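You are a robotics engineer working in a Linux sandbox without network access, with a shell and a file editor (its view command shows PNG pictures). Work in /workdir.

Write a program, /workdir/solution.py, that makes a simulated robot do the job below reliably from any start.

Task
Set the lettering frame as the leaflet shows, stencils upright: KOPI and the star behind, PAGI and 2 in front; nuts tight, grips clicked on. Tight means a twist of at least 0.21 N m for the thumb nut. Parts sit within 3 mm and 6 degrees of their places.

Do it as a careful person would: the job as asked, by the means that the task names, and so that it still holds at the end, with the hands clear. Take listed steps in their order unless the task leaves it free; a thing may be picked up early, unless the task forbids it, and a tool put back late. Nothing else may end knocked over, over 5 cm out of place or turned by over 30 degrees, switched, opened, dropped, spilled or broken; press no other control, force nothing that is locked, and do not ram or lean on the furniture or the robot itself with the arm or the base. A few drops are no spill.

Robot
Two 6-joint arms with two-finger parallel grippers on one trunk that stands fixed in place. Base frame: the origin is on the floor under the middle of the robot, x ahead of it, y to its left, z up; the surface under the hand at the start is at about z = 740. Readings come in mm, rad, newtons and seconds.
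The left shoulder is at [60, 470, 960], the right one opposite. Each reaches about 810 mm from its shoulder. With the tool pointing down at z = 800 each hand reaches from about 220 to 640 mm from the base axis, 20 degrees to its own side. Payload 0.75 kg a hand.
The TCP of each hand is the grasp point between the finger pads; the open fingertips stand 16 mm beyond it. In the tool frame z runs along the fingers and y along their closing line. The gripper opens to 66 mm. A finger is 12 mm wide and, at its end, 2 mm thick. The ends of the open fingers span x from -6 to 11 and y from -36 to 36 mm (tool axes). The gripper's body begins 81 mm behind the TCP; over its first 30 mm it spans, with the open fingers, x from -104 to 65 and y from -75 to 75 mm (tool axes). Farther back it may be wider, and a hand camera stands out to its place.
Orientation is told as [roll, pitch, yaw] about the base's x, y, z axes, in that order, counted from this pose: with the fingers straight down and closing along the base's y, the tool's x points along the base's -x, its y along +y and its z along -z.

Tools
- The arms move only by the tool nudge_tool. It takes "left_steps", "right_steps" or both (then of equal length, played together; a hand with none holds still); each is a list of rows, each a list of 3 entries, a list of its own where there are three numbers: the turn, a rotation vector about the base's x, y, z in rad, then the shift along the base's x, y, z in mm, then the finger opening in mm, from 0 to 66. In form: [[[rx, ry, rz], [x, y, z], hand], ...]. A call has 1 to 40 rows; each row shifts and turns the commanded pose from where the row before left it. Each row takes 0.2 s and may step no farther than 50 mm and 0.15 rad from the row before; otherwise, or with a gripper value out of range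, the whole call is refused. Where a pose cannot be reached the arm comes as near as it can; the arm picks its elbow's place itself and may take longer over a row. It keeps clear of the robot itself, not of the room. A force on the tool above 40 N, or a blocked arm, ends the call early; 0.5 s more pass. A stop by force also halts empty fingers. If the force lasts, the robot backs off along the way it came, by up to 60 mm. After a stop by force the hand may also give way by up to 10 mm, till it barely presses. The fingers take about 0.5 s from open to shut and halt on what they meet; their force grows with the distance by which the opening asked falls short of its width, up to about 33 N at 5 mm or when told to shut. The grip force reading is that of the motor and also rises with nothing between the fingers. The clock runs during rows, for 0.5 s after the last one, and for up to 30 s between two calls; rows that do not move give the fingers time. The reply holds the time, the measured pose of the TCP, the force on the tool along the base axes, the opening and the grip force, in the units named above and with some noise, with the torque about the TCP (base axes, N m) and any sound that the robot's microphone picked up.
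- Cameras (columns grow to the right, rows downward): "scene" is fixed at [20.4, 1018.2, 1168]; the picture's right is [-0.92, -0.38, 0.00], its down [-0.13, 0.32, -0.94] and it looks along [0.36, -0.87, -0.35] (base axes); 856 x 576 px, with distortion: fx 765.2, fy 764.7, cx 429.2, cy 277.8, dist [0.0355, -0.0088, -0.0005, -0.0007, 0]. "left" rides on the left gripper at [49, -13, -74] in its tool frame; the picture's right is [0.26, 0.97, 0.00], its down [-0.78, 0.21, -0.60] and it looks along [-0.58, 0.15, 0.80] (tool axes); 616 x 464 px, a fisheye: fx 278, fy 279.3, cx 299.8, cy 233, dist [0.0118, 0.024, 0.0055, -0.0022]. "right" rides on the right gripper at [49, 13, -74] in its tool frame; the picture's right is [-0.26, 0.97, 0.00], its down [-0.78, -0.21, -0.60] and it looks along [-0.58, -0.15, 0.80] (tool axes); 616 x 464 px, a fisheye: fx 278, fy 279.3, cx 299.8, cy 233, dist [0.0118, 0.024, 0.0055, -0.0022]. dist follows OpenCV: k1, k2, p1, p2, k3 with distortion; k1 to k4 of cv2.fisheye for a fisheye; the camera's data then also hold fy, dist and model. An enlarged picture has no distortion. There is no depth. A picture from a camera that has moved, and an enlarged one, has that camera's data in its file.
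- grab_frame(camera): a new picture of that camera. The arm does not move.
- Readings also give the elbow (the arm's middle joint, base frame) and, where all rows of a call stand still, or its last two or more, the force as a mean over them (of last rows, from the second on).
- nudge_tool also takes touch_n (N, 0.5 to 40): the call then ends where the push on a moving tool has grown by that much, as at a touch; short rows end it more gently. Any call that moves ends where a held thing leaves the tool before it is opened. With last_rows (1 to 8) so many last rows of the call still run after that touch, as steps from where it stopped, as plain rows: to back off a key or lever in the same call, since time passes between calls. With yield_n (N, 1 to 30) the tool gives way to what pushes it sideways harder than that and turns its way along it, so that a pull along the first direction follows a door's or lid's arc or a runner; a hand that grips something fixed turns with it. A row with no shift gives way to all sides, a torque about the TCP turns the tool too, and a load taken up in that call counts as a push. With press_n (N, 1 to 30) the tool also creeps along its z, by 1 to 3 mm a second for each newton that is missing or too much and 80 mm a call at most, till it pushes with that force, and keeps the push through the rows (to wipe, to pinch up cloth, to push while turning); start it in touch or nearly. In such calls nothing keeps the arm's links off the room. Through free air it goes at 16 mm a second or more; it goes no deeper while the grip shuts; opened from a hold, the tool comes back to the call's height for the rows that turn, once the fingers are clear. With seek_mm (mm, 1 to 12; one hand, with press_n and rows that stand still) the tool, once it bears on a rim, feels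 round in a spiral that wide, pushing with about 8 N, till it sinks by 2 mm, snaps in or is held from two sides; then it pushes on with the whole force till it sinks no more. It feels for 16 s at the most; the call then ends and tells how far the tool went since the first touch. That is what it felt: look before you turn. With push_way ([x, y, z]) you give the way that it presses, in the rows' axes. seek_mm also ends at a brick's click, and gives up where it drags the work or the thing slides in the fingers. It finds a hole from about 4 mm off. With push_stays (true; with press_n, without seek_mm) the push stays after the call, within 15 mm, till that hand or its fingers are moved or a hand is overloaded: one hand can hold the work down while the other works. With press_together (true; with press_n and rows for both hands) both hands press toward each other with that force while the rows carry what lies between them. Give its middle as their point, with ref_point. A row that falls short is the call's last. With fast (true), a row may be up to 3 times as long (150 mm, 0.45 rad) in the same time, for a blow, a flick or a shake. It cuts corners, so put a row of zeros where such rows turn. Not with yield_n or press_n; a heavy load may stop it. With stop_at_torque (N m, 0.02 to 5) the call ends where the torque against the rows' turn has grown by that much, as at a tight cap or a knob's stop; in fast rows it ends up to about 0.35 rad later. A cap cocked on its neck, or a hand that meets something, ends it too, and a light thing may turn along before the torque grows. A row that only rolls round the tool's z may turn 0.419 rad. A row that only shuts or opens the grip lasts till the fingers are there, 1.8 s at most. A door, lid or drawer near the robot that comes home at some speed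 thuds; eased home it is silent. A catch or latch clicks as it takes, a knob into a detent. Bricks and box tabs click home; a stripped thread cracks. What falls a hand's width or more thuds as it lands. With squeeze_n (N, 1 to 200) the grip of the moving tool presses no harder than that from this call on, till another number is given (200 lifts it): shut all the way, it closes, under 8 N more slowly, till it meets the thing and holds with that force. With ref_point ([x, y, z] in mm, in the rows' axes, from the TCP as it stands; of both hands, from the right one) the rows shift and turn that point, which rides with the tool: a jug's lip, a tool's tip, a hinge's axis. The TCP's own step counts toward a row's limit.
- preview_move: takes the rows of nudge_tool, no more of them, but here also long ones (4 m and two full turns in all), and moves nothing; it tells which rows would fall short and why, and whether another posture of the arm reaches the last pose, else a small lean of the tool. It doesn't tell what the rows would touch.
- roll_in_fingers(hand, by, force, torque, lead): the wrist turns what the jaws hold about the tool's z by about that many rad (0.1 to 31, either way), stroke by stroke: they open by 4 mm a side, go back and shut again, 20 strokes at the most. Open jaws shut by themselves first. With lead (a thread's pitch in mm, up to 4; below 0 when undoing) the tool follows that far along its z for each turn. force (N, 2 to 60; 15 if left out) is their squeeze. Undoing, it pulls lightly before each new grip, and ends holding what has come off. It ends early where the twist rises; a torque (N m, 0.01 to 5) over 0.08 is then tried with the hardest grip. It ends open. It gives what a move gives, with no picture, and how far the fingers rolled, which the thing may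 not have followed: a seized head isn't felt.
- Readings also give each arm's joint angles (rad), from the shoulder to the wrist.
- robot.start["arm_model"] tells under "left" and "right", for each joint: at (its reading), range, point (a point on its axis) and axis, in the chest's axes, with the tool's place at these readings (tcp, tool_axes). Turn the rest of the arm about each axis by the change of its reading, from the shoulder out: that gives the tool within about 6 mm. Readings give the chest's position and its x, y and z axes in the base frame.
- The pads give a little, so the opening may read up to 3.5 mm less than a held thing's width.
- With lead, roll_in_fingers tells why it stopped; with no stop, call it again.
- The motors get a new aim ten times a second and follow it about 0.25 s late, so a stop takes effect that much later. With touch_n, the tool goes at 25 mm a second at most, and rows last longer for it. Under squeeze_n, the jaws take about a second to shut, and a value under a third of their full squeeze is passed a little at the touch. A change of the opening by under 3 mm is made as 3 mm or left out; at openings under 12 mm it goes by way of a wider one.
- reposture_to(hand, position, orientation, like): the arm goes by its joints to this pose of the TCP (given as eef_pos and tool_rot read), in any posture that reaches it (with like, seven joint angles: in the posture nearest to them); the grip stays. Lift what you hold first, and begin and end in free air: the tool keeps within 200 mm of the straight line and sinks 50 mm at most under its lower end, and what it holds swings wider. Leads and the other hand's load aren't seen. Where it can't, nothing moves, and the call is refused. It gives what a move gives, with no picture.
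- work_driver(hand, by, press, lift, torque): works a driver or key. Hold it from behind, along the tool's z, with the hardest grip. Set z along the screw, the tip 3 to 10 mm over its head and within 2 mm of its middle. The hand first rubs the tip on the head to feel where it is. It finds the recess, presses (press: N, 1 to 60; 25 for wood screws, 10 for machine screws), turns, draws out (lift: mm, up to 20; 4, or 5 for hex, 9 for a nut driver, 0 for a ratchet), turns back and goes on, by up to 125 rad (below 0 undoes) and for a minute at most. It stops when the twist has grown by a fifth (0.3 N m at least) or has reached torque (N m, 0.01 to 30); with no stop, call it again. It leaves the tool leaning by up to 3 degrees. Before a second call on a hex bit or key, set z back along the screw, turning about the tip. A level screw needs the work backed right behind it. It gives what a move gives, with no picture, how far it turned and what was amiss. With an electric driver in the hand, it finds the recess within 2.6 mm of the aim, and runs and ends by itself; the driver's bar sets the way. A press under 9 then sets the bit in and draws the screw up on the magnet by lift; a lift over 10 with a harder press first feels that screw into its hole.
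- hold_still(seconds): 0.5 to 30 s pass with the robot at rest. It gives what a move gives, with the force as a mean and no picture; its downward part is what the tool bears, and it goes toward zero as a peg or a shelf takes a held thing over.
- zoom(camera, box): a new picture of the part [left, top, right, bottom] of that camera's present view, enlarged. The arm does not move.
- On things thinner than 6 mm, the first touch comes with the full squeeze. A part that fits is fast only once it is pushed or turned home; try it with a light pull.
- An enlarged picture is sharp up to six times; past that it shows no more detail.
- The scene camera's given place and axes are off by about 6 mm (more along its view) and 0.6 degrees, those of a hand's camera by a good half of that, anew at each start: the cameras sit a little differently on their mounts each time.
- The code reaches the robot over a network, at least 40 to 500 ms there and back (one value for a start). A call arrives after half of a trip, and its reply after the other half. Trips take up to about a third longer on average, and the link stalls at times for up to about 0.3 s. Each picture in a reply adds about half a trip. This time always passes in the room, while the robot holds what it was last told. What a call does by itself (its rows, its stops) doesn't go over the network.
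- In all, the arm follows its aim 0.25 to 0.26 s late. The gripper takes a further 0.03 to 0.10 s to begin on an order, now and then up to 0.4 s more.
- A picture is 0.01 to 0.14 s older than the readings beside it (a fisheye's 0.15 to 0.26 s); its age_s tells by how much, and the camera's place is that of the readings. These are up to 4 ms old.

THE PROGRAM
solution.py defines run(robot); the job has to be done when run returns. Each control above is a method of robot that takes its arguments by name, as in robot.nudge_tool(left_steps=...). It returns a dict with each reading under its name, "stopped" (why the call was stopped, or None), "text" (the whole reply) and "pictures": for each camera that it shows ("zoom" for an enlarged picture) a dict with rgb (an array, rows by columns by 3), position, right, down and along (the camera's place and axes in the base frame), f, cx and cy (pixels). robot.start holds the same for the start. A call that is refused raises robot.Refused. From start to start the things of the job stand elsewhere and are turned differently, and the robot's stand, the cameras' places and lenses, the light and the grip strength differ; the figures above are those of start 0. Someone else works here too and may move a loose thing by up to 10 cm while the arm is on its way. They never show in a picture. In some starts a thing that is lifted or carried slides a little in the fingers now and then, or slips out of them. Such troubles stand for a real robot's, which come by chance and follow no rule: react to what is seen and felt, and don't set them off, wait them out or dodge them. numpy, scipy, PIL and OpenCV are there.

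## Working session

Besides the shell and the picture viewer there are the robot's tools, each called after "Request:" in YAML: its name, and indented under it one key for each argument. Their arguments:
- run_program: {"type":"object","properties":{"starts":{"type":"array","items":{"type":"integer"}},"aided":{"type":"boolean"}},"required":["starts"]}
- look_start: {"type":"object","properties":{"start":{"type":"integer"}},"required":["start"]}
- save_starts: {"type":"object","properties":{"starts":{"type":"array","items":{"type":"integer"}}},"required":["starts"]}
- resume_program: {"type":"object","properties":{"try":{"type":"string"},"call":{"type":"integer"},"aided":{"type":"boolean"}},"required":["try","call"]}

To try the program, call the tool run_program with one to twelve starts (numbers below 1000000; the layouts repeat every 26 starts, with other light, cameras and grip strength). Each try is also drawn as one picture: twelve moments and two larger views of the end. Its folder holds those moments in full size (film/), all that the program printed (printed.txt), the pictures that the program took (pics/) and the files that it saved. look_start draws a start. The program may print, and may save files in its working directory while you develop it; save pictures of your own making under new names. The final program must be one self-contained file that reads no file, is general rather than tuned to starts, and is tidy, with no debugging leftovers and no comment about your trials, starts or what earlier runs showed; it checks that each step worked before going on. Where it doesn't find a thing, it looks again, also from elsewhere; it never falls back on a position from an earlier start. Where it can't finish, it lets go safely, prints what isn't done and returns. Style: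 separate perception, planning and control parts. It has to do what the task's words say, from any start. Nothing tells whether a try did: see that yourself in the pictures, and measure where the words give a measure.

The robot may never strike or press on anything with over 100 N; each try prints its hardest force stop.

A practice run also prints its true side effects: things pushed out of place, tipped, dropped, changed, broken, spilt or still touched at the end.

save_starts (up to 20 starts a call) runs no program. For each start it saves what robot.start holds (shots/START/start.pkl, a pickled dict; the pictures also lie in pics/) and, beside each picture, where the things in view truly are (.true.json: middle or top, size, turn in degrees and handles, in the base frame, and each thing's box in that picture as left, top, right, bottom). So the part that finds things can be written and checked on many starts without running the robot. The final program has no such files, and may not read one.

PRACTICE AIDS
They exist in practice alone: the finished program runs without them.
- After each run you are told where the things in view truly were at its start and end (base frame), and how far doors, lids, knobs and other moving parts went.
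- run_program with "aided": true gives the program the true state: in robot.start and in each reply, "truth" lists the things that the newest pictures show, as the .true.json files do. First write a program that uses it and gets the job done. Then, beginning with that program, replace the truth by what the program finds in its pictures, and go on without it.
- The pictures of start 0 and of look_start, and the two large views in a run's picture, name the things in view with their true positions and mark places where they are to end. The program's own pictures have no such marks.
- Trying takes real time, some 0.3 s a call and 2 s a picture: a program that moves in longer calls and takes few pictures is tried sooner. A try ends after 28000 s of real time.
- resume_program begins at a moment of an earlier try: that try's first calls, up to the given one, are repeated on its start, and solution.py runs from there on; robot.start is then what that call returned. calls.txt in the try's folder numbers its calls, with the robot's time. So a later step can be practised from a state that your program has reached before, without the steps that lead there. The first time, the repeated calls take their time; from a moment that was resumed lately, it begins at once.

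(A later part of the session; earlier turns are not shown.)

```bash
cd /workdir && cat src/i_work2.py src/i_work3.py src/j_job.py src/z_dev.py dev/exp14.py dev/exp13.py
```

```text
# =====================================================================================
# Control: picking and placing
# =====================================================================================

class Handler(Observer):
    """Moves parts from place to place."""

    def plan(self, part, goals, turns=(0,), shun=()):
        with self.scene.without(part):
            planner = Planner(part, Room(self.scene), [self.reach(arm) for arm in self.arms.values()])
            return planner.plan(goals, turns, shun)

    def move(self, arm, tools, **options):
        if arm.follow(tools, **options):
            raise Trouble("the hand was stopped")

    def steady(self, arm, tool, *tolerances):
        if arm.settle(tool, *tolerances):
            raise Trouble("the hand was stopped")

    def pick(self, part, hop):
        arm, opening = self.arms[hop.side], min(hop.width + FINGER_ROOM + 5, OPEN)
        grip = hop.grip
        part.T = hop.pick @ inverse(grip)
        way_up = unit(Z - hop.pick[2, 1] * hop.pick[:3, 1])
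        self.travel(arm, moved(hop.pick, 36 * way_up), opening)
        before=part.T.copy() #DEV
        seen = self.refit(part, [self.picture(arm)])
        say('pick',part.name,hop.side,hop.width,angs(hop.pick),'seen',round(part.merit,2),gap(part.T,before)[:3],'t',self.link.readings['time']) #DEV
        if not seen:
            self.lose(part)
            raise Trouble("the part is not where it was")
        tool = part.T @ grip
        self.steady(arm, moved(tool, 16 * way_up), 2.0, 5.0, 2 * DEG)
        self.steady(arm, tool, 1.3, 1.7, 1.5 * DEG)
        grip = inverse(part.T) @ arm.tool
        miss=gap(arm.tool,tool) #DEV
        arm.fingers(0)
        say('  miss',miss[:3],'opening',arm.opening,'shift',gap(inverse(part.T)@arm.tool,grip)[:3]) #DEV
        if not -4.5 < arm.opening - hop.width < 3:
            arm.fingers(opening)
            arm.follow([moved(tool, 36 * way_up)])
            raise Trouble("the fingers did not close on the part")
        arm.load, arm.width = part, hop.width
        arm.grip = centred(inverse(part.T) @ arm.tool, inverse(part.T) @ tool)
        self.scene.parts.remove(part)
        self.scene.fitted.pop(part, None)
        if arm.follow([moved(tool, 25 * Z)], speed=20):
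            raise Trouble("the part did not come up")

    def check_grip(self, arm):
        """Looks at how the part sits in the fingers."""
        view = self.picture(arm)
        before=arm.grip #DEV
        arm.grip, merit = self.sight.fit_grip(view, arm.load, arm.grip)
        d=gap(inverse(arm.grip),inverse(before));say('  grip',round(merit,2),d[:3],d[3:]/DEG,'view',len(VLOG)-1,view.placed,round(view.share,2),view.count,view.step[:3]) #DEV

    def release(self, arm, rise=35):
        part = arm.load
        part.T, arm.load = arm.tool @ inverse(arm.grip), None
        self.scene.parts.append(part)
        arm.fingers(min(arm.width + FINGER_ROOM - 1, OPEN))
        arm.follow([moved(arm.tool, rise * Z)], speed=20)

    def place(self, arm, target):
        """Sets the part down at the pose that the function target gives, and looks how it lies."""
        part = arm.load
        self.travel(arm, moved(target() @ arm.grip, 22 * Z))
        self.check_grip(arm)
        self.steady(arm, moved(target() @ arm.grip, 10 * Z), 0.9, 3.0, 1.0 * DEG)
        miss=gap(arm.tool,moved(target() @ arm.grip, 10 * Z)) #DEV
        if arm.follow([moved(target() @ arm.grip, -2 * Z)], speed=5, free=False):
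            raise Trouble("the hand was stopped")
        m=gap(arm.tool,target()@arm.grip);say('  place',angs(arm.tool),'hover miss',miss[:3],'end miss',m[:3],arm.force) #DEV
        self.release(arm)
        part.T = target()
        return part

    def bring(self, part, goals, turns=(0,), shun=None):
        """Moves a part on till a hand holds it in a grip that reaches a goal; returns that last hop."""
        for _ in range(5):
            hop = self.plan(part, goals, turns, shun)
            if hop is None:
                raise Trouble("no grip reaches")
            shun.append(hop)
            self.pick(part, hop)
            shun.pop()
            if hop.last:
                return hop
            arm = self.arms[hop.side]
            self.place(arm, lambda: hop.place @ inverse(hop.grip))
            if not self.refit(part, [self.picture(arm)], firm=False):
                self.lose(part)
                raise Trouble("the part did not stay where it was put")
            say('  lies',round(part.merit,2),gap(part.T,hop.place @ inverse(hop.grip))[:3]) #DEV
        raise Trouble("the part got no nearer to its place")

    def put_down(self, arm):
        """Sets what the hand holds on the nearest free spot of the board."""
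        room, reach, tool = Room(self.scene), self.reach(arm), arm.tool
        points = np.r_[np.vstack(hand_skin(arm.width + FINGER_ROOM)), apply(inverse(arm.grip), PART_SKINS[arm.load.shape])]
        middle, choices = (tool @ inverse(arm.grip))[:3, 3], []
        for spot in room.free_spots(30, 40):
            there = moved(tool, np.r_[spot[:2] - middle[:2], 0])
            there = moved(there, Z * (room.depth(apply(there, points), 1) + 1))
            choices.append((there[2, 3] / 3 + norm(spot[:2] - middle[:2]) / 100 + reach.strain(there), there))
        cost, there = min(choices, key=lambda choice: choice[0], default=(np.inf, tool))
        if np.isfinite(cost):
            self.travel(arm, moved(there, 15 * Z))
            arm.follow([there], speed=8, free=False)
        self.release(arm)

    def recover(self):
        """Brings the hands back to a known state after a trouble: empty and off the bench."""
        for arm in self.arms.values():
            if arm.tool[2, 3] < BOARD_Z + 70:
                arm.follow([moved(arm.tool, 15 * Z)], speed=10)
            if arm.load:
                part = arm.load
                if arm.opening > 10:
                    with contextlib.suppress(Trouble):
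                        self.put_down(arm)
                if arm.load:
                    part.T, arm.load = arm.tool @ inverse(arm.grip), None
                    arm.fingers(OPEN)
                    self.calibration.loosen_frame()
                self.lose(part)


# =====================================================================================
# Control: nuts and grips
# =====================================================================================

TIGHT, TWIST = 0.21, 0.32            # N m: the twist that is asked of a nut, and the twist that it is given


class Stud:
    """A stud of the frame, and what is known of the nut on it."""

    def __init__(self, x, y):
        self.x, self.y, self.nut, self.tight = x, y, None, False
        self.height, self.yaw = NUT_START, 0.0
        self.felt = np.zeros(3)      # where the hand feels the stud, from where the camera sees it
        self.free_runs = []          # the fingers' opening and the twist's reading while the nut ran freely

    def place(self, height=None):
        return flat_pose(self.x, self.y, self.height if height is None else height, self.yaw)

    def wind(self, angle):
        self.yaw -= angle
        self.height -= LEAD * angle / (2 * np.pi)


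class Fitter(Handler):
    """Puts parts over the frame's studs and pins, turns them and presses them home."""

    def on_frame(self, place):
        return self.scene.frame.T @ place

    @staticmethod
    def give(arm, force):
        """About how far the hand has to aim below what it touches to press with this force."""
        return force * (norm((arm.tool[:3, 3] - arm.chain.shoulder)[:2]) / 600) ** 2

    def sight_post(self, arm, shape, place):
        """Looks closely at the part in the hand and at the stud or pin that is to take it.

        Returns where the post's tip is and the direction in which the camera saw it.
        """
        post = self.on_frame(pose((*place[:2, 3], 0)))
        tip = apply(post, Z * shape.corners[:, 2].max())
        over = self.on_frame(place) @ arm.grip
        over = moved(over, Z * (tip[2] + 20 - apply(self.on_frame(place), arm.load.shape.corners)[:, 2].min()))
        eye = (over @ self.calibration.mount(arm.side))[:3, 3] - tip
        self.travel(arm, moved(over, -unit(eye * (1, 1, 0)) * np.interp(norm(eye[:2]) / eye[2], (0.4, 0.9), (20, 0))))
        view = self.picture(arm)
        post = self.on_frame(pose((*place[:2, 3], 0)))
        held = apply(arm.tool @ inverse(arm.grip), arm.load.shape.corners)
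        close = self.close_up(arm, view, np.r_[held, apply(post, 1.05 * shape.corners)])
        before=arm.grip #DEV
        arm.grip, merit = self.sight.fit_grip(close, arm.load, arm.grip)
        d=gap(inverse(arm.grip),inverse(before));say('  grip',round(merit,2),d[:3],d[3:]/DEG,'view',len(VLOG)-1,view.placed,round(view.share,2),view.count) #DEV
        shift = self.sight.fit_post(close, shape, post)
        tip = apply(post, Z * shape.corners[:, 2].max())
        if shift is not None:
            tip += shift + gap(arm.tool, view.T @ inverse(view.mount))[:3]
        return tip, unit(tip - view.at)

    def feel_in(self, arm, shape, place):
        """Taps the part in the hand on a stud or pin till its bore drops over the tip; returns the tool's pose there.

        The first tap lands beside the bore and tells the tip's height. Each miss makes its surroundings less likely.
        """
        tip, ray = self.sight_post(arm, shape, place)
        part = self.on_frame(place)
        level = moved(part @ arm.grip, tip - apply(part, Z * arm.load.shape.corners[:, 2].min()))
        mouth = apply(inverse(arm.grip), Z * arm.load.shape.corners[:, 2].min())
        grid = level_grid((-5, 5), (-5, 5), 0, 0.25)
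        aim, drift, tops = 5.5 * unit(level[:3, 1] * (1, 1, 0)), np.zeros(3), []
        for _ in range(16):
            self.steady(arm, moved(level, aim - drift + 9 * Z), 0.6, 4.0)
            over = apply(arm.tool, mouth) - tip
            if arm.follow([moved(level, aim - drift - (4 + self.give(arm, 5)) * Z)], speed=5, free=False):
                raise Trouble("the hand was stopped")
            landed = apply(arm.tool, mouth) - tip
            say('  tap',aim[:2],over,landed,arm.force) #DEV
            if tops and landed[2] < np.median(tops) - 2.2:
                return moved(level, landed)
            if not tops:
                likely = np.exp(-0.5 * ((grid - ray * np.clip(landed[2], -2, 2) / ray[2])[..., :2] ** 2).sum(-1) / 1.2 ** 2)
                likely += 0.02
            likely *= 1 - 0.9 * ramp(np.linalg.norm((grid - landed)[..., :2], axis=-1), 1.8, 0.8)
            tops.append(landed[2])
            drift += ((landed - over) * (1, 1, 0) - drift) / (len(tops) + 0.5)
            aim = grid[np.unravel_index(ndimage.gaussian_filter(likely, 4).argmax(), likely.shape)]
        raise Trouble("the part does not go over its post")

    def start_nut(self, arm, stud):
        """Sets the nut in the hand on the stud's tip and turns it into the thread."""
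        tool = self.feel_in(arm, STUD, stud.place())
        middle = (tool @ inverse(arm.grip))[:3, 3]
        stud.felt = middle - self.on_frame(stud.place(NUT_START))[:3, 3]
        arm.follow([swung(moved(tool, -self.give(arm, 6) * Z), middle, -Z * angle) for angle in np.linspace(0, FLAT, 6)], speed=25, free=False)
        say('  nut turned',gap(arm.tool@inverse(arm.grip),pose(middle))[:3],arm.force,'felt',stud.felt) #DEV
        stud.felt[2] = 0
        stud.nut, stud.height = arm.load, NUT_START
        stud.wind(FLAT)
        self.release(arm)
        self.scene.fitted[stud.nut] = stud.place()
        self.calibration.loosen_frame()

    def inspect(self, arm, place, distance=120):
        """Views of a place on the frame, which may have slid since it was last seen."""
        for shift, angle, farther in ((2, 0.7, 0), (8, 3, 60), (25, 8, 130)):
            self.calibration.loosen_frame(shift, angle * DEG)
            point = self.on_frame(place)[:3, 3]
            views = self.look(arm, point, distance + farther, 0.9 * unit((point - arm.chain.shoulder) * (1, 1, 0)) - Z,
                              headroom=14 + shift)
            if views and views[0].placed:
                return views
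        raise Trouble("the frame is not where it was")

    def check_nut(self, arm, stud):
        """Looks whether the nut is on its stud and about as far down as its turns tell."""
        for distance in (120, 165):
            views = self.inspect(arm, stud.place(), distance)
            probes = [Body(NUT, self.on_frame(stud.place(height) @ flat_pose(0, 0, 0, yaw)))
                      for height in (stud.height, stud.height + 3.5, NUT_START) for yaw in (0, FLAT / 2)]
            with self.scene.without(stud.nut):
                merits = [refit(probe, views, self.scene, spread(2, (2 * DEG, 2 * DEG, 8 * DEG))) for probe in probes]
            miss = gap(probes[np.argmax(merits)].T, self.on_frame(stud.place()))
            say('  nut seen',np.array(merits)*100,miss*[1,1,1,57,57,57],'view',len(VLOG)-1,'slide',self.calibration.state[SLIDE]*[1,1,57]) #DEV
            if max(merits) > 0.5 and norm(miss[:2]) < 5:
                if miss[2] > 3.5:
                    stud.height = min(stud.height + miss[2], NUT_START)
                    self.scene.fitted[stud.nut] = stud.place()
                return
        self.lose(stud.nut)
        stud.nut = None
        raise Trouble("the nut is not on its stud")

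    def swing_for(self, stud):
        with self.scene.without(stud.nut):
            swing = plan_swing(self.on_frame(stud.place(NUT_Z))[:3, 3], [self.reach(arm) for arm in self.arms.values()],
                               Room(self.scene))
        if swing is None:
            raise Trouble("no hand can turn the nut")
        say('swing',swing.side,round(swing.tilt/DEG),round(swing.span/DEG)) #DEV
        return self.arms[swing.side], swing

    def arc(self, stud, swing, start, end, sink=0.0):
        middle = self.on_frame(stud.place())[:3, 3] + stud.felt - sink * Z
        return [swing.tool(middle, angle) for angle in np.linspace(start, end, int(abs(end - start) / 0.14) + 2)]

    def grasp_nut(self, arm, stud, swing):
        """Shuts the fingers on a nut's flats near the start of the swing; returns how far into the swing that is."""
        nut = self.on_frame(stud.place())
        first = wrap(swing.first - yaw_of(nut) - FLAT / 2 + 0.1, FLAT) + FLAT / 2 - 0.1
        if norm(apply(arm.tool, PAD) - nut[:3, 3]) > 12:
            self.travel(arm, self.arc(stud, swing, first, first, -20)[0], NUT_OPENING)
            self.picture(arm)
        else:
            last = wrap(swing.first - tool_angles(arm.tool)[0] - np.pi / 2) + np.pi / 2
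            self.move(arm, self.arc(stud, swing, last, first))
        self.steady(arm, self.arc(stud, swing, first, first)[0], 1.2, 1.5, 1.5 * DEG)
        arm.fingers(0)
        if not 24 < arm.opening < 32:
            raise Trouble("the fingers did not close on the nut")
        return first

    def turn_nut(self, arm, stud, swing, start, end, **options):
        """Turns the hand with the nut, bearing down so that the frame stays; returns the angle and why it stopped."""
        before = tool_angles(arm.tool)[0]
        stopped = arm.follow(self.arc(stud, swing, start, end, self.give(arm, 5.5)), free=False, **options)
        if arm.opening < 20:
            raise Trouble("the nut has left the fingers")
        return wrap(before - tool_angles(arm.tool)[0] - np.pi / 2) + np.pi / 2, stopped

    def book(self, arm, stud, angle):
        """Notes the turn of a nut that lies flat in the fingers, and has gone about this far."""
        stud.wind(angle + wrap(yaw_of(self.on_frame(stud.place())) - tool_angles(arm.tool)[0] - angle, FLAT))
        self.scene.fitted[stud.nut] = stud.place()

    def run_down(self, stud, height):
        """Turns a nut down to this height, or till it bears."""
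        arm, swing = self.swing_for(stud)
        stopped = None
        while stud.height > height + 0.05 and not stopped:
            first = self.grasp_nut(arm, stud, swing)
            before, centre = arm.tool, self.on_frame(stud.place())[:3, 3] + stud.felt
            last = min(swing.span, first + (stud.height - height) / LEAD * 2 * np.pi)
            angle, stopped = self.turn_nut(arm, stud, swing, first, last, speed=30, stop_at_torque=0.3)
            self.book(arm, stud, angle)
            if not stopped:
                stud.free_runs.append((arm.opening, arm.moment[2]))
                stud.felt[:2] = np.clip(stud.felt[:2] + axis_shift(before, arm.tool, centre), -4, 4)
            say('  stroke %3.0f %3.0f w%.1f h%.2f'%(first/DEG,angle/DEG,arm.opening,stud.height),'miss',gap(arm.tool,self.arc(stud,swing,last,last)[0])[:3],'felt',stud.felt[:2],'F',arm.force,'Mz %.2f'%arm.moment[2],'t',self.link.readings['time']) #DEV
            arm.fingers(NUT_OPENING)
        self.move(arm, [moved(arm.tool, 25 * Z)])
        self.check_nut(arm, stud)

    def bear_on(self, arm, stud, swing):
        """One stroke in small steps, till the twist is there or the hold gives; returns the twist and if it gave."""
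        width, idle = np.median(stud.free_runs or [(27, 0.08)], axis=0)
        angle, step, most, square = self.grasp_nut(arm, stud, swing), 4 * DEG, 0.0, False
        spot, gave = apply(arm.tool, PAD), False
        while angle < swing.span and most < TWIST and not gave:
            turned, stopped = self.turn_nut(arm, stud, swing, angle, angle + step, speed=15)
            angle += step
            twist = arm.moment[2] - np.clip(idle, 0.04, 0.1)
            if twist > TIGHT:
                twist = arm.resting_twist() - np.clip(idle, 0.04, 0.1)
            most = max(most, twist)
            if arm.opening < width + 0.6:
                self.book(arm, stud, turned * square)
                square = True
            gave = bool(stopped) or square and arm.opening > width + 0.8 or norm((apply(arm.tool, PAD) - spot)[:2]) > 7
            step = 14 * DEG if twist < 0.12 and arm.opening < width + 0.3 else 4 * DEG
            say('   %3.0f h%.2f tw %.2f w%.1f'%(angle/DEG,stud.height,twist,arm.opening),apply(arm.tool,PAD)-spot,'gave'*int(gave)) #DEV
        arm.fingers(NUT_OPENING)
        return most, gave

    def tighten(self, stud):
        """Gives a nut its twist; returns how far it went."""
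        arm, swing = self.swing_for(stud)
        top, best, slips = stud.height, 0.0, 0
        while best < TWIST and slips < 4 and stud.height > top - 1.5:
            twist, gave = self.bear_on(arm, stud, swing)
            best, slips = max(best, twist), slips + (gave or twist > TIGHT)
            if gave and best < TWIST:
                self.move(arm, [moved(arm.tool, 25 * Z)])
                self.inspect(arm, stud.place())
        angle, stud.tight = (top - stud.height) / LEAD * 2 * np.pi, best > TIGHT + 0.03
        say('  TIGHTENED %.2f by %.0f slips %d'%(best,angle/DEG,slips),'t',self.link.readings['time']) #DEV
        if arm.tool[2, 3] < BOARD_Z + stud.height + 25:
            self.move(arm, [moved(arm.tool, 25 * Z)])
            self.check_nut(arm, stud)
        return angle


# =====================================================================================
# The job
# =====================================================================================

class Job(Fitter):
    def attempt(self, name, step, *arguments):
        """Tries a step with a part of this name till it has worked; True if it has."""
        shun = []
        for _ in range(6):
            try:
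                parts = self.find(name)
                if not parts:
                    return False
                step(parts, shun, *arguments)
                return True
            except Trouble as trouble:
                say('TROUBLE',name,trouble,'t',self.link.readings['time']) #DEV
                self.recover()
        return False

    def set_stencil(self, parts, shun, pocket):
        part = min(parts, key=lambda p: norm(p.at - self.on_frame(pocket)[:3, 3]))
        goals = [(moved(self.on_frame(pocket), Z * rise), cost) for rise, cost in ((2, 0), (5, 0.5), (8, 1.3))]
        hop = self.bring(part, goals, shun=shun)
        arm, place = self.arms[hop.side], inverse(self.scene.frame.T) @ goals[0][0]
        place[2, 3] = (hop.place @ inverse(hop.grip))[2, 3] - BOARD_Z
        self.place(arm, lambda: self.on_frame(place))
        self.calibration.loosen_frame()
        part.T = self.on_frame(pocket)
        view = self.picture(arm)
        part.T = self.on_frame(pocket)
        if not self.refit(part, [view], firm=False):
            self.lose(part)
            raise Trouble("the stencil is not in its pocket")
        miss = gap(part.T, self.on_frame(pocket))
        say('  seated',round(part.merit,2),miss[:3],miss[3:]/DEG,'slide',self.calibration.state[SLIDE]*[1,1,57.3],'view',len(VLOG)-1) #DEV
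        if norm(miss[:2]) > 2.5 or miss[2] > 1.6 or norm(miss[3:]) > 2.5 * DEG:
            raise Trouble("the stencil has not sunk into its pocket")
        self.scene.fitted[part] = pocket

    def set_stencils(self):
        for x, row in ROWS.items():
            for k, sign in enumerate(row):
                if not self.attempt(sign, self.set_stencil, pose((x, (2 - k) * PITCH, LEDGE + 8))):
                    return False
        return True

    def set_plate(self, parts, shun):
        plate, seat = parts[0], pose((0, 0, PLATE_Z))
        slats = Body(SLATS, plate.T)
        hop = self.bring(plate, [(self.on_frame(seat), 0)], shun=shun)
        self.scene.kept_free.append(slats)
        arm = self.arms[hop.side]
        arm.lag.forget(3, 0.005)
        if (self.on_frame(seat) @ hop.grip)[:3, 1] @ hop.place[:3, 1] < 0:
            seat = seat @ flat_pose(0, 0, 0, np.pi)
        above = STUD_TOP + 5 - PLATE_Z

        def tool(height):
            return moved(self.on_frame(seat) @ arm.grip, height * Z)

        self.travel(arm, tool(above + 14), headroom=10)
        for _ in range(3):
            self.check_grip(arm)
            self.steady(arm, tool(above + 6), 1.0, 2.5, 0.5 * DEG)
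            self.check_grip(arm)
            self.steady(arm, tool(above + 4), 0.8, 2.0, 0.4 * DEG)
            say('  hover',gap(arm.tool,tool(above+4))*[1,1,1,57,57,57]) #DEV
            arm.follow([tool(above - 9)], speed=3, free=False)
            say('  down1',gap(arm.tool,tool(0))*[1,1,1,57,57,57],arm.force) #DEV
            if gap(arm.tool, tool(above))[2] < -4:
                break
            arm.follow([tool(above + 10)], speed=8)
            self.calibration.loosen_frame()
        else:
            raise Trouble("the plate does not go over the studs")
        arm.follow([tool(-4)], speed=4, free=False)
        say('  down2',gap(arm.tool,tool(0))*[1,1,1,57,57,57],arm.force) #DEV
        self.release(arm, 50)
        arm.lag.forget(3, 0.005)
        self.calibration.loosen_frame()
        plate.T = self.on_frame(seat)
        if not self.refit(plate, [self.picture(arm)], firm=False):
            self.lose(plate)
            raise Trouble("the plate is not on the frame")
        miss = gap(plate.T, self.on_frame(seat))
        say('  seated',round(plate.merit,2),miss[:3],miss[3:]/DEG,'slide',self.calibration.state[SLIDE]*[1,1,57.3],'view',len(VLOG)-1) #DEV
        if norm(miss[:2]) > 4 or miss[2] > 3 or norm(miss[3:]) > 2 * DEG:
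            raise Trouble("the plate has not sunk onto the stencils")
        self.scene.fitted[plate] = moved(seat, np.r_[miss[:2], 0, 0, 0, miss[5]])

    def set_nut(self, parts, shun, stud):
        goal = self.on_frame(stud.place(NUT_START + 5))
        nut = min(parts, key=lambda part: norm(part.at - goal[:3, 3]))
        hop = self.bring(nut, [(goal, 0)], (0, -FLAT), shun)
        stud.yaw = yaw_of(inverse(self.scene.frame.T) @ hop.place @ inverse(hop.grip))
        self.start_nut(self.arms[hop.side], stud)
def say(*a): #DEV
    with np.printoptions(precision=1,suppress=True,linewidth=200): SAID.append(' '.join(str(x) for x in a)) #DEV
def angs(T): return (tool_angles(T)/DEG).round().astype(int) #DEV
SAID=[];VLOG=[] #DEV
def logview(j,v): #DEV
    d={k:getattr(v,k,None) for k in ('T','told','side','opening','grip','placed','share','count','step','reading','chi')};d.update(load=v.load and v.load.name,frame=j.scene.frame.T.copy(),bench=j.scene.bench.T.copy(),carried=[b.T for b in v.carried],t=j.link.readings['time'],parts=[(b.name,b.T.copy()) for b in j.scene.parts],clamped=j.scene.frame.shape is not FRAME);VLOG.append(d) #DEV
    if not v.placed and v.count>25 or v.chi>25: say('  [%d]'%(len(VLOG)-1),v.side,'ok' if v.placed else 'NOT PLACED',round(v.share,2),v.count,round(v.chi),v.step[:3],v.step[3:6]/DEG) #DEV
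RESUME='/workdir/runs/028_start2/tight.ckpt'
def set_grip(j,parts,shun,y):
    seat=pose((0,y,KNOB_Z))
    knob=min(parts,key=lambda p:norm(p.at-j.on_frame(seat)[:3,3]))
    hop=j.bring(knob,[(j.on_frame(seat),0)],shun=shun)
    arm=j.arms[hop.side];seat=inverse(j.scene.frame.T)@hop.place@inverse(hop.grip);seat[:3,3]=(0,y,KNOB_Z)
    say('place',angs(hop.place))
    if y>0: checkpoint(j,'knob')
    tool=j.feel_in(arm,PIN,seat)
    ref=j.on_frame(seat);st(j,arm,'in',ref)
    zoomat(j,arm,j.on_frame(pose((0,y,20)))[:3,3],70,'in%d'%(y>0))
    give=arm.yielding(ref[:3,3]);say('give',give*[10,10,10,570,570,570])
    for f in (4,8,12,16,20,24,28,32):
        arm.follow([moved(tool,give*f)],speed=8,free=False);st(j,arm,'f%d'%f,ref);say(brief(j.link.readings)[2:])
        if 'click' in j.link.readings['text']: break
    arm.follow([moved(tool,give*(f+4))],speed=8,free=False);st(j,arm,'more',ref);say(brief(j.link.readings)[2:])
    tool=arm.tool
    for f in (0,-3,-6):
        arm.follow([moved(tool,give*f)],speed=12,free=False);st(j,arm,'pull%d'%f,ref);say(brief(j.link.readings)[2:])
    arm.follow([tool],speed=12,free=False)
    j.release(arm);j.scene.fitted[knob]=seat;knob.T=j.on_frame(seat)
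    V=j.inspect(arm,seat);j.refit(knob,V,False);say('seen',knob.merit,gap(knob.T,j.on_frame(seat))*[1,1,1,57,57,57],len(VLOG)-1)
def main(j):
    for y in (172,-172):
        print(j.attempt('grip',lambda parts,shun:set_grip(j,parts,shun,y)))
RESUME='/workdir/runs/024_start2/four.ckpt'
def main(j):
    for s in j.studs: s.free_runs=[];s.tight=False
    for s in j.studs: j.run_down(s,40.2)
    # tilted swings on purpose
    sf=Fitter.swing_for
    def tilted(self,stud):
        t={(66,-132):30,(-66,132):35,(66,132):45,(-66,-132):40}[stud.x,stud.y]
        sw=plan_swing_t(self.on_frame(stud.place(NUT_Z))[:3,3],[self.reach(self.arms['left'])],t)
        say('swing',t,sw.span/DEG);return self.arms['left'],sw
    Fitter.swing_for=tilted
    for p in range(2):
        for s in j.studs: j.tighten(s)
    Fitter.swing_for=sf
    checkpoint(j,'tight')
    for s in j.studs[1:]: j.tighten(s)
def plan_swing_t(middle,reaches,t):
    best,step=None,FLAT/6;reach=reaches[0];tilt=t*DEG
    swing = Swing(reach.side, tilt, 0, 0, 0)
    tools = np.array([swing.tool(middle, k * step) for k in range(48)])
    costs = reach.strain(tools, 6) + Planner.posture_costs(tools)
    az=np.arctan2(*(middle-reach.chain.shoulder)[1::-1]);costs=costs+np.abs(wrap(-np.arange(48)*step-az))
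    flats=2 if t==30 else 1
    windows = np.array([np.roll(costs, -k) for k in range(6 * flats + 1)]);total=windows.max(0)
    return Swing(reach.side, tilt, -total.argmin() * step, flats * FLAT, total.min())
```

```bash
cd /workdir && cat runs/029_start2/said.txt | cut -c1-220; cat dev/lib.py; cat dev/far.py; cat dev/exp9.py; ls runs/029_start2
```

```text
pick grip left 27.5 [52 -5 15] seen 0.53 [-0.3 -1.1 -0. ] t 1784.9
  miss [ 0.5 -0.3 -0.2] opening 26.6 shift [ 1.  -0.6  0.2]
  [1] left NOT PLACED 0.54 53 1 [-0.   0.1 -0.1] [ 0.  0. -0.]
  grip 0.58 [ 0.   0.1 -0.3] [-0.  -1.4 -0.4] view 1 False 0.54 53 [-0.   0.1 -0.1]
  place [-121   -1    0] hover miss [ 0.1 -0.1 -0.5] end miss [-0.2  1.1  1.7] [-2.8  2.6 17.5]
  lies 0.64 [-4.8 -0.4  0.8]
pick grip left 27.5 [-121   54    0] seen 0.73 [0.7 1.3 0.1] t 1805.3
  miss [ 0.3  0.2 -0.5] opening 26.6 shift [-0.8  0.6  0.5]
place [ -1 -30   0]
CHECKPOINT knob t 1809.8
  grip 0.68 [ 1.3  0.1 -2.2] [-0.1  2.1  0. ] view 4 True 0.78 98
  post 0.0 [0. 0. 0.]
  tap [0.  5.5] [0.  6.2 9.7] [2.4 5.8 1.8] [ 2.6 -0.2 16.4]
  tap [0. 0.] [-0.9  0.5 12. ] [ 0.2  1.  -4.6] [-2.8  0.4  2. ]
in [0.1 1.1 7.4] [-0. -0.  0.] lag [  4.1  -1.2 -12.1] F [-2.8  0.4  2. ] M [ 9. 13. -2.] 26.6
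give [  1.1   4.8 -11.    1.2  -0.6  -0.5]
f4 [0.2 1.9 3.6] [ 0. -0. -0.] lag [  7.7   1.2 -10.2] F [-7.8  1.5  2.2] M [ 0. 13.  2.] 26.6
[]
f8 [0.8 1.8 3. ] [ 0. -1. -1.] lag [  6.6   4.  -14.7] F [-0.7 -1.8 11.2] M [-2. 32.  2.] 26.6
[]
f12 [0.9 1.6 2.9] [ 1. -1. -1.] lag [  6.2   7.3 -19.7] F [-3.2 -1.2 16.2] M [-5. 41.  3.] 26.6
[]
f16 [0.7 1.6 2. ] [ 1. -1. -1.] lag [  4.7  10.6 -24.4] F [-0.8 -2.  21.8] M [-16.  43.   9.] 26.6
['heard: snap']
f20 [0.8 1.8 1.1] [ 1. -1. -1.] lag [  5.2  12.6 -27.9] F [-7.6 -1.2 24.9] M [-15.  19.   7.] 26.6
[]
f24 [ 1.4  1.7 -0.5] [ 2. -2. -2.] lag [  5.8  14.5 -30.3] F [-10.4  -2.4  27.8] M [-16.  44.   8.] 26.6
[]
f28 [ 2.1  1.8 -2.4] [ 2. -2. -2.] lag [  5.6  16.5 -32.8] F [-11.7  -0.9  31.6] M [-12.  46.   4.] 26.6
[]
f32 [ 3.9  2.  -9.2] [ 3. -2. -2.] lag [  3.8  18.5 -30.7] F [-6.6 -2.  27.5] M [-16.  31.   1.] 26.4
[]
more [ 4.2  2.2 -9.6] [ 3. -3. -3.] lag [  4.   20.3 -34.8] F [-6.3 -3.3 34. ] M [-20.  30.   9.] 26.4
[]
pull0 [ 3.9  2.1 -9.6] [ 3. -3. -3.] lag [  3.4   3.3 -12.2] F [ 1.3 -0.4  9. ] M [-29. -36.  11.] 26.4
[]
pull-3 [ 3.6  2.1 -9.4] [ 3. -2. -2.] lag [ 6.6 -0.1  0.1] F [ 4.3 -1.5 -5.7] M [ 18. -37.  -9.] 26.4
[]
pull-6 [ 2.7  1.7 -8.7] [ 3. -2. -2.] lag [11.9 -3.  10.6] F [ -1.9   0.7 -12.7] M [ 35. -43.  -7.] 26.4
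[]
seen 0.6163224229833021 [ 0.4 -0.2 -0.  -0.1  0.4 -0.3] 6
pick grip left 27.5 [118 -30  15] seen 0.03 [0. 0. 0.] t 1851.4
TROUBLE grip the part is not where it was t 1851.4
  found [('grip', [279, -11, 764], 91)] of ['grip']
pick grip right 27.5 [-72   1   0] seen 0.63 [0.3 1.3 0. ] t 1875.0
  miss [-0.6  0.5 -0.8] opening 26.4 shift [-0.8 -0.3 -0.5]
  [11] right NOT PLACED 0.58 28 1 [-0.2 -0.   0.1] [0.  0.1 0.1]
  grip 0.55 [-1.3 -0.2 -0.6] [-0.   0.8  0.2] view 11 False 0.58 28 [-0.2 -0.   0.1]
  place [120  -6   0] hover miss [-0.7 -0.6 -1.1] end miss [ 0.5 -1.7 -1.4] [-2.  -3.4  7.9]
  lies 0.71 [-0.1 -1.8  1.5]
pick grip right 27.5 [121  54   0] seen 0.66 [ 0.9 -1.4 -0.1] t 1893.4
  miss [-0.6 -0.9 -0. ] opening 26.6 shift [-0.1 -0.3  0. ]
place [179 -30   0]
  grip 0.68 [ 1.6  0.2 -1.1] [0.4 0.6 0.2] view 14 True 0.89 153
  post 0.0 [0. 0. 0.]
  tap [-0.1 -5.5] [ 0.2 -5.1  9.5] [ 3.8 -3.6  1.7] [-6.2 -7.4 12. ]
  tap [0. 0.] [-1.8 -0.3  9.4] [-1.3  0.7  1.8] [-4.  -4.3 12.6]
  tap [ 0.5 -0.2] [-0.5 -1.4 13.6] [ 0.7 -0.4 -5.6] [0.3 0.9 2. ]
in [ 0.6 -0.4  6.4] [ 0. -0. -0.] lag [ 1.3  0.7 -4.4] F [0.3 0.9 2. ] M [-6.  0. -9.] 26.6
give [-14.6  -5.  -23.1  -0.1   4.5  -2.1]
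f4 [ 0.4 -0.6  4.9] [ 1.  1. -1.] lag [-2.4 -0.1 -7.6] F [ 1.4 -2.   2.7] M [ 24. -33.  12.] 26.6
[]
f8 [-1.5 -0.8  2.9] [ 1.  2. -1.] lag [ -8.5  -2.6 -16.8] F [ 5.8  4.9 10.2] M [  3. -40.  12.] 26.6
[]
f12 [-2.3 -0.8  2.3] [ 2.  2. -2.] lag [-14.   -4.1 -25.5] F [ 8.   7.5 13.6] M [-12. -42.   8.] 26.6
[]
f16 [-3.2 -0.8  1.4] [ 3.  3. -3.] lag [-19.3  -5.8 -34.1] F [ 8.2  3.5 17.5] M [-25. -42.   3.] 26.6
['heard: snap']
f20 [-3.2 -0.3  0.1] [ 3.  4. -3.] lag [-25.4  -8.2 -42.1] F [11.3  9.3 22.3] M [-37. -49.  20.] 26.6
[]
f24 [-3.9  0.1 -0.6] [ 4.  5. -4.] lag [-30.9 -10.2 -50.9] F [13.1  9.9 27.1] M [-29. -53.  17.] 26.8
[]
f28 [-5.1  0.4 -1.2] [ 5.  7. -5.] lag [-35.9 -12.2 -59.7] F [10.9  5.5 27.5] M [-31. -48.  16.] 27.1
[]
  stopped: stopped in row 13 (right hand): the force on the tool passed its limit at 63 N (the readings are from after the stop); the commanded pose is now the measured one
f32 [-24.2  -5.  -22.6] [ 3. 10. -6.] lag [ 1.2  1.1 -1.8] F [-2.7 -5.3  1.5] M [10. -4.  1.] 0.0
['stops so far: 1, the hardest at 63 N', 'stopped in row 13 (right hand): the force on the tool passed its limit at 63 N (the readings are from after the stop); the commanded pose is now the measured one']
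more [-24.1  -3.8 -23.8] [ 5. 11. -6.] lag [-29.6 -11.3 -56.1] F [ 0.2 -4.  38.2] M [-44. -37.   9.] 0.0
['stops so far: 1, the hardest at 63 N']
pull0 [-23.6  -2.5 -23. ] [ 5. 11. -6.] lag [ 1.   0.6 -2.5] F [-2.3 -2.9  4.1] M [-16.   4.  -6.] 0.0
['stops so far: 1, the hardest at 63 N']
pull-3 [-20.6   1.7 -17.3] [ 5. 10. -5.] lag [ 6.7  2.7 17.7] F [-2.  -0.7 -5.9] M [15. -3.  0.] 0.0
['stops so far: 1, the hardest at 63 N']
pull-6 [-19.2   1.7 -16.4] [ 5.  9. -5.] lag [10.4  3.3 23.8] F [-0.5  3.3 -9.1] M [-3. 16. -9.] 0.0
['stops so far: 1, the hardest at 63 N']
seen 0.6077938484336278 [ 0.1  0.4 -0.3 -1.2  0.9  0.9] 16
import sys,glob,json,pickle,time
from PIL import Image
for f in sorted(glob.glob('/workdir/src/*.py')):
    exec(compile(open(f).read(),f,'exec'))
np.set_printoptions(precision=2,suppress=True,linewidth=170)
def load(path):
    d=json.load(open(path.replace('.png','.json')))
    d['rgb']=np.array(Image.open(path).convert('RGB'))
    return d
def save(im,f='/workdir/dev/a.png'): Image.fromarray(im).save(f)
def hcat(L):
    h=max(a.shape[0] for a in L);return np.hstack([np.pad(a,((0,h-a.shape[0]),(0,0),(0,0))) for a in L])
def vcat(L):
    w=max(a.shape[1] for a in L);return np.vstack([np.pad(a,((0,0),(0,w-a.shape[1]),(0,0))) for a in L])
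def tile(L,n): return vcat([hcat(L[i:i+n]) for i in range(0,len(L),n)])
def draw(view,outlines,k=2,crop=None,text=None,gam=1):
    im=cv2.resize(view.rgb,None,fx=k,fy=k,interpolation=cv2.INTER_CUBIC)
    if gam!=1: im=(255*(im/255.)**gam).astype(np.uint8)
    for o in outlines:
        if o.view is not view or not len(o): continue
        for p,f,m in zip(o.pixels(),o.found,o.misses()):
            q=(p+.5)*k-.5
            cv2.circle(im,(int(q[0]*16),int(q[1]*16)),16,(0,255,0) if f and abs(m)<1.3 else (255,0,255) if f else (255,255,0),-1,cv2.LINE_AA,4)
    if crop: im=np.ascontiguousarray(im[int(max(0,crop[1])*k):int(crop[3]*k),int(max(0,crop[0])*k):int(crop[2]*k)])
    if text: cv2.putText(im,text,(3,14),0,.5,(255,255,0))
    return im
def mount(h):
    s=1 if h=='right' else -1
    R=np.array([[-.26*s,.97,0],[-.78,-.21*s,-.6],[-.58,-.15*s,.8]]).T
    u,_,v=np.linalg.svd(R);return pose((49,13*s,-74),u@v)
DOWN0=np.diag([-1.,1,-1])
def toolpose(r,h): return pose(r[h+'_eef_pos'],Rotation.from_euler('xyz',r[h+'_tool_rot']).as_matrix()@DOWN0)
OFF={0:(0,0),1:(0,0),2:(-50,0),3:(0,50),4:(100,-100),5:(100,-50),6:(0,0),7:(50,-50),8:(0,-50),9:(0,-100),10:(0,50),11:(0,-100),12:(50,-50),13:(50,50),14:(50,-50),15:(0,0),16:(0,50),17:(0,-100),18:(0,0),19:(0,-100),20:(0,50),21:(0,0),22:(0,0),23:(0,0),24:(50,-50),25:(50,50)}
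def truth0(s):
    T={}
    for c in ['scene','left','right']:
        for t in json.load(open(f'/workdir/shots/{s%26}/pics/000_{c}.true.json'))['things']:
            T[(t['name'],tuple(t['centre']))]=t
    return list(T.values())
def scene0(s,F=(501,160)):
    ox,oy=OFF[s%26]
    T=flat_pose(F[0]+ox,F[1]+oy,752)
    B=[Body(FRAME,T,'frame'),Body(BENCH,T.copy(),'bench'),Body(PLATE,flat_pose(471+ox,485+oy,765,np.pi/2),'plate')]
    B+=[Body(STENCIL,flat_pose(*t['centre'],np.radians(t['yaw']+90)),t['name']) for t in truth0(s) if 'stencil' in t['name']]
    return B
def rig0(st):
    ch={h:Kinematics(st['arm_model'][h],np.array(st['chest position'])) for h in HANDS}
    M={h:inverse(toolpose(st,h))@View(st['pictures'][h]).told for h in HANDS}
    cal=Calibration(ch,M);sc=Scene();return cal,sc,Sight(cal,sc)
def replay(run):
    L=pickle.load(open(f'runs/{run}/log.pkl','rb'));st=L[0]['start'];cal,sc,si=rig0(st)
    v=si.view(st['pictures']['left'],'left',66);si.fit_mount(v);assert si.find_frame(v)
    si.fit_mount(si.view(st['pictures']['right'],'right',66));V=[]
    for e in L[1:]:
        if 'pic' not in e: continue
        v=si.view(e['pic'],e['h'],e['opening']);si.fit_mount(v);ok=si.find_frame(v) if e['first'] else si.localise(v)
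        v.ok=ok;v.rel=inverse(sc.frame.T)@v.T;V.append(v)
    for v in V: si.localise(v,learn=False)
    return cal,sc,si,V
import glob as _g
R9=sorted(p.split('/')[-1] for p in _g.glob('/workdir/runs/009_*'))
def fullscene(run):
    cal,sc,si,V=replay(run)
    for n,T in pickle.load(open(f'dev/parts_{run}.pkl','rb')): sc.parts.append(Body({'stencil':STENCIL,'nut':NUT,'grip':KNOB}[n],T,n))
    return cal,sc,si,V
def angs(T): return (tool_angles(T)/DEG).round().astype(int)
def shape_of(n): return {'nut':NUT,'grip':KNOB,'plate':PLATE}.get(n,STENCIL)
def runviews(run):
    run=sorted(_g.glob(f'/workdir/runs/{run}*'))[-1];L=pickle.load(open(run+'/log.pkl','rb'))
    P=[p for p in sorted(_g.glob(run+'/pics/*.png'),key=lambda p:int(p.split('/')[-1].split('_')[0])) if not p.split('/')[-1].startswith('000')]
    return L,P
def getview(L,P,i):
    d=L['V'][i];v=View(load(P[i+len(P)-len(L['V'])]));v.T=d['T'];v.d=d;v.side=d['side']
    sh=[b.shape for b in hand_bodies(np.eye(4),0)]+([shape_of(d['load'])] if d['load'] else [])
    v.carried=[Body(s,T) for s,T in zip(sh,d['carried'])] if 'carried' in d else hand_bodies(inverse(mount(d['side'])),d['opening'])
    sc=Scene();sc.put_frame(d['frame'] if d.get('frame') is not None else flat_pose(501,160,752));sc.parts=[Body(shape_of(n),T,n) for n,T in d['parts']]
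    if d.get('bench') is not None: sc.bench.T=d['bench']
    return v,sc
def show(run,idx,k=1,n=3,f='dev/a.png',over=True,crop=None):
    L,P=runviews(run);ims=[]
    for i in idx:
        v,sc=getview(L,P,i);O=[Outline(v,b,sc.bodies) for b in sc.bodies] if over else []
        if v.d['load'] and over:
            h=v.hand[-1];v.carried=v.carried[:-1];O.append(Outline(v,h,sc.bodies,behind=METAL))
        for o in O: o.search(3)
        ims.append(draw(v,O,k,crop,f"{i%len(L['V'])} {v.side} t={v.d['t']:.0f} {v.d['placed']} {v.d['share']:.2f} {v.d['count']}",.8))
    save(tile(ims,n),f)
exec(open('/workdir/dev/tail.py').read().split('def dump')[0])
class FakeRobot:
    def __init__(s,st): s.start=st
def offline(path,s=0): return restore(FakeRobot(pickle.load(open(f'/workdir/shots/{s}/start.pkl','rb'))),path)
exec(open('/workdir/dev/lib.py').read())
print(OFF)
j=offline('/workdir/runs/024_start2/four.ckpt',2)
R=[j.reach(a) for a in j.arms.values()]
for off in sorted(set(OFF.values())):
    out=[]
    for sh in [(0,0),(-40,0),(-30,27),(-30,-27),(-20,35),(-20,-35)]:
        c=np.array([501+off[0]+sh[0],160+off[1]+sh[1],792.]);S=[plan_swing(c+(x,y,0),R) for x,y in [(66,-132),(66,132)]]
        out.append('/'.join('%s%2.0f,%3.0f'%(s.side[0],s.tilt/DEG,s.span/DEG) if s else '  none ' for s in S))
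    print('%10s'%(off,),sum(v==off for v in OFF.values()),' | '.join(out))
RESUME='/workdir/runs/014_start2/plate.ckpt'
def main(j):
    j.studs=[Stud(x,y) for x,y in [(66,-132),(-66,132),(66,132),(-66,-132)]]
    for s in j.studs:
        print(j.attempt('nut',j.set_nut,s));j.run_down(s,NUT_Z+.7)
    checkpoint(j,'four')
calls.txt
film
film.png
in0.pkl
in1.pkl
knob.ckpt
log.pkl
pics
printed.txt
said.txt
solution.py
```

View /workdir/start0/pics/000_scene.png

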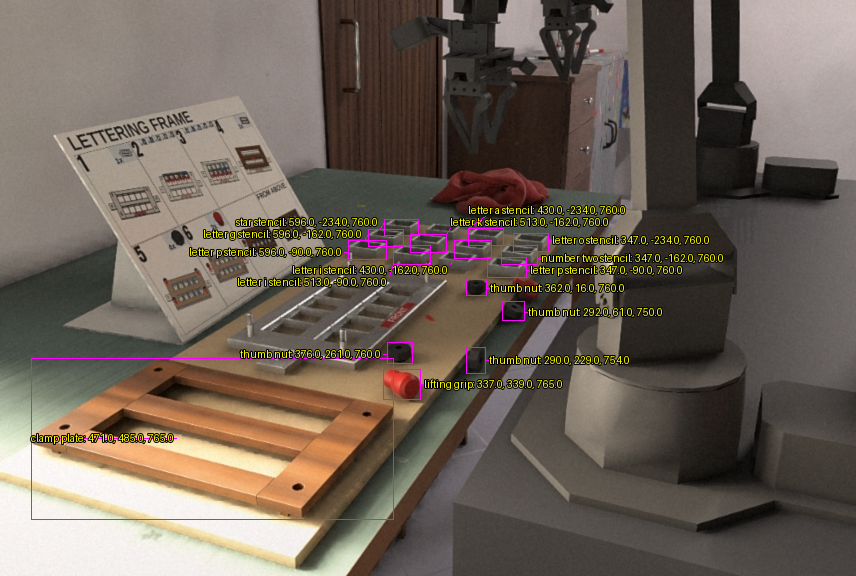

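```bash
cd /workdir && grep -H -A1 "TROUBLE" runs/*/said.txt | cut -c1-200 | head -70; grep -h "stopped:" runs/*/said.txt | cut -c1-150 | sed 's/[0-9]\+/N/g' | sort | uniq -c
```

```text
runs/011_start0/said.txt:TROUBLE A the part did not stay where it was put t 372.6
runs/011_start0/said.txt-  gone nut [356.8  29.2 760.9] 0.0
--
runs/011_start0/said.txt:TROUBLE G the stencil has not sunk into its pocket t 464.3
runs/011_start0/said.txt-pick G left 52 [ 90 -12   0] seen 0.83 [-0.4 -0.1 -0.2] t 467.3
--
runs/011_start10/said.txt:TROUBLE O the part is not where it was t 120.4
runs/011_start10/said.txt-  found [('O', [329, -167, 761], 2)] of ['O']
--
runs/011_start10/said.txt:TROUBLE O the stencil has not sunk into its pocket t 157.9
runs/011_start10/said.txt:TROUBLE O no grip reaches t 157.9
runs/011_start10/said.txt:TROUBLE O no grip reaches t 157.9
runs/011_start10/said.txt:TROUBLE O no grip reaches t 157.9
runs/011_start10/said.txt:TROUBLE O no grip reaches t 157.9
runs/011_start10/said.txt-CHECKPOINT stencils t 163.9
--
runs/011_start13/said.txt:TROUBLE K the stencil is not in its pocket t 111.3
runs/011_start13/said.txt-  found [('K', [599, 294, 768], 6)] of ['K']
--
runs/011_start13/said.txt:TROUBLE P no grip reaches t 183.6
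runs/011_start13/said.txt:TROUBLE P no grip reaches t 185.3
runs/011_start13/said.txt:TROUBLE P no grip reaches t 185.3
runs/011_start13/said.txt:TROUBLE P no grip reaches t 185.3
runs/011_start13/said.txt:TROUBLE P no grip reaches t 185.3
runs/011_start13/said.txt:TROUBLE P no grip reaches t 185.3
runs/011_start13/said.txt-CHECKPOINT stencils t 191.9
--
runs/011_start2/said.txt:TROUBLE K the part is not where it was t 59.4
runs/011_start2/said.txt-  found [('K', [434, -130, 759], 1)] of ['K']
--
runs/011_start7/said.txt:TROUBLE * no grip reaches t 254.1
runs/011_start7/said.txt:TROUBLE * no grip reaches t 256.0
runs/011_start7/said.txt:TROUBLE * no grip reaches t 256.0
runs/011_start7/said.txt:TROUBLE * no grip reaches t 256.0
runs/011_start7/said.txt:TROUBLE * no grip reaches t 256.0
runs/011_start7/said.txt:TROUBLE * no grip reaches t 256.0
runs/011_start7/said.txt-CHECKPOINT stencils t 262.4
--
runs/011_start9/said.txt:TROUBLE I the part is not where it was t 346.4
runs/011_start9/said.txt-pick I right 52 [90 45  0] seen 0.78 [-1.6  2.6  0.2] t 350.8
--
runs/011_start9/said.txt:TROUBLE P the part did not stay where it was put t 406.3
runs/011_start9/said.txt-  found [('P', [383, -57, 758], 0), ('I', [529, -217, 759], 0)] of ['P', 'I']
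--
runs/011_start9/said.txt:TROUBLE G the part is not where it was t 488.8
runs/011_start9/said.txt-  found [('G', [579, -271, 760], 0)] of ['G']
--
runs/011_start9/said.txt:TROUBLE I the stencil has not sunk into its pocket t 562.9
runs/011_start9/said.txt-pick I left 52 [ 90 -11   0] seen 0.83 [-0.2  0.6 -0.3] t 571.8
--
runs/011_start9/said.txt:TROUBLE I the stencil has not sunk into its pocket t 582.4
runs/011_start9/said.txt-pick I left 52 [ 90 -22   0] seen 0.75 [ 0.1 -0.8 -0.3] t 585.1
--
runs/019_start2/said.txt:TROUBLE nut the nut does not go over the stud t 741.1
runs/019_start2/said.txt-pick nut left 27.5 [69 18 -2] seen 0.0 [0. 0. 0.] t 763.3
runs/019_start2/said.txt:TROUBLE nut the part is not where it was t 763.3
runs/019_start2/said.txt-pick nut left 27.5 [27 21 -4] seen 0.0 [0. 0. 0.] t 765.6
runs/019_start2/said.txt:TROUBLE nut the part is not where it was t 765.6
runs/019_start2/said.txt-pick nut left 27.5 [-156   22    0] seen 0.43 [0. 0. 0.] t 767.2
runs/019_start2/said.txt:TROUBLE nut the part is not where it was t 767.2
runs/019_start2/said.txt-  [5] left NOT PLACED 0.9 28 0 [ 0.2 -0.1  0. ] [-0. -0.  0.]
--
runs/019_start2/said.txt:TROUBLE nut no grip reaches t 770.3
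runs/019_start2/said.txt:TROUBLE nut no grip reaches t 770.3
runs/019_start2/said.txt-swing left 30 90
--
runs/020_start2/said.txt:TROUBLE nut the nut does not go over the stud t 481.7
runs/020_start2/said.txt-pick nut left 27.5 [69 18 -2] seen 0.74 [-0.6 -0.4  0.2] t 491.9
--
runs/020_start2/said.txt:TROUBLE nut the nut does not go over the stud t 510.9
      1   stopped: stopped in row N (left hand): the force on the tool passed its limit at N N (the readings are from after the stop); the commanded pose is 
      2   stopped: stopped in row N (left hand): the held thing left the tool; the commanded pose is now the measured one
      3   stopped: stopped in row N (left hand): the torque grew by the amount asked; the commanded pose is now the measured one
      1   stopped: stopped in row N (right hand): the force on the tool passed its limit at N N (the readings are from after the stop); the commanded pose i
```

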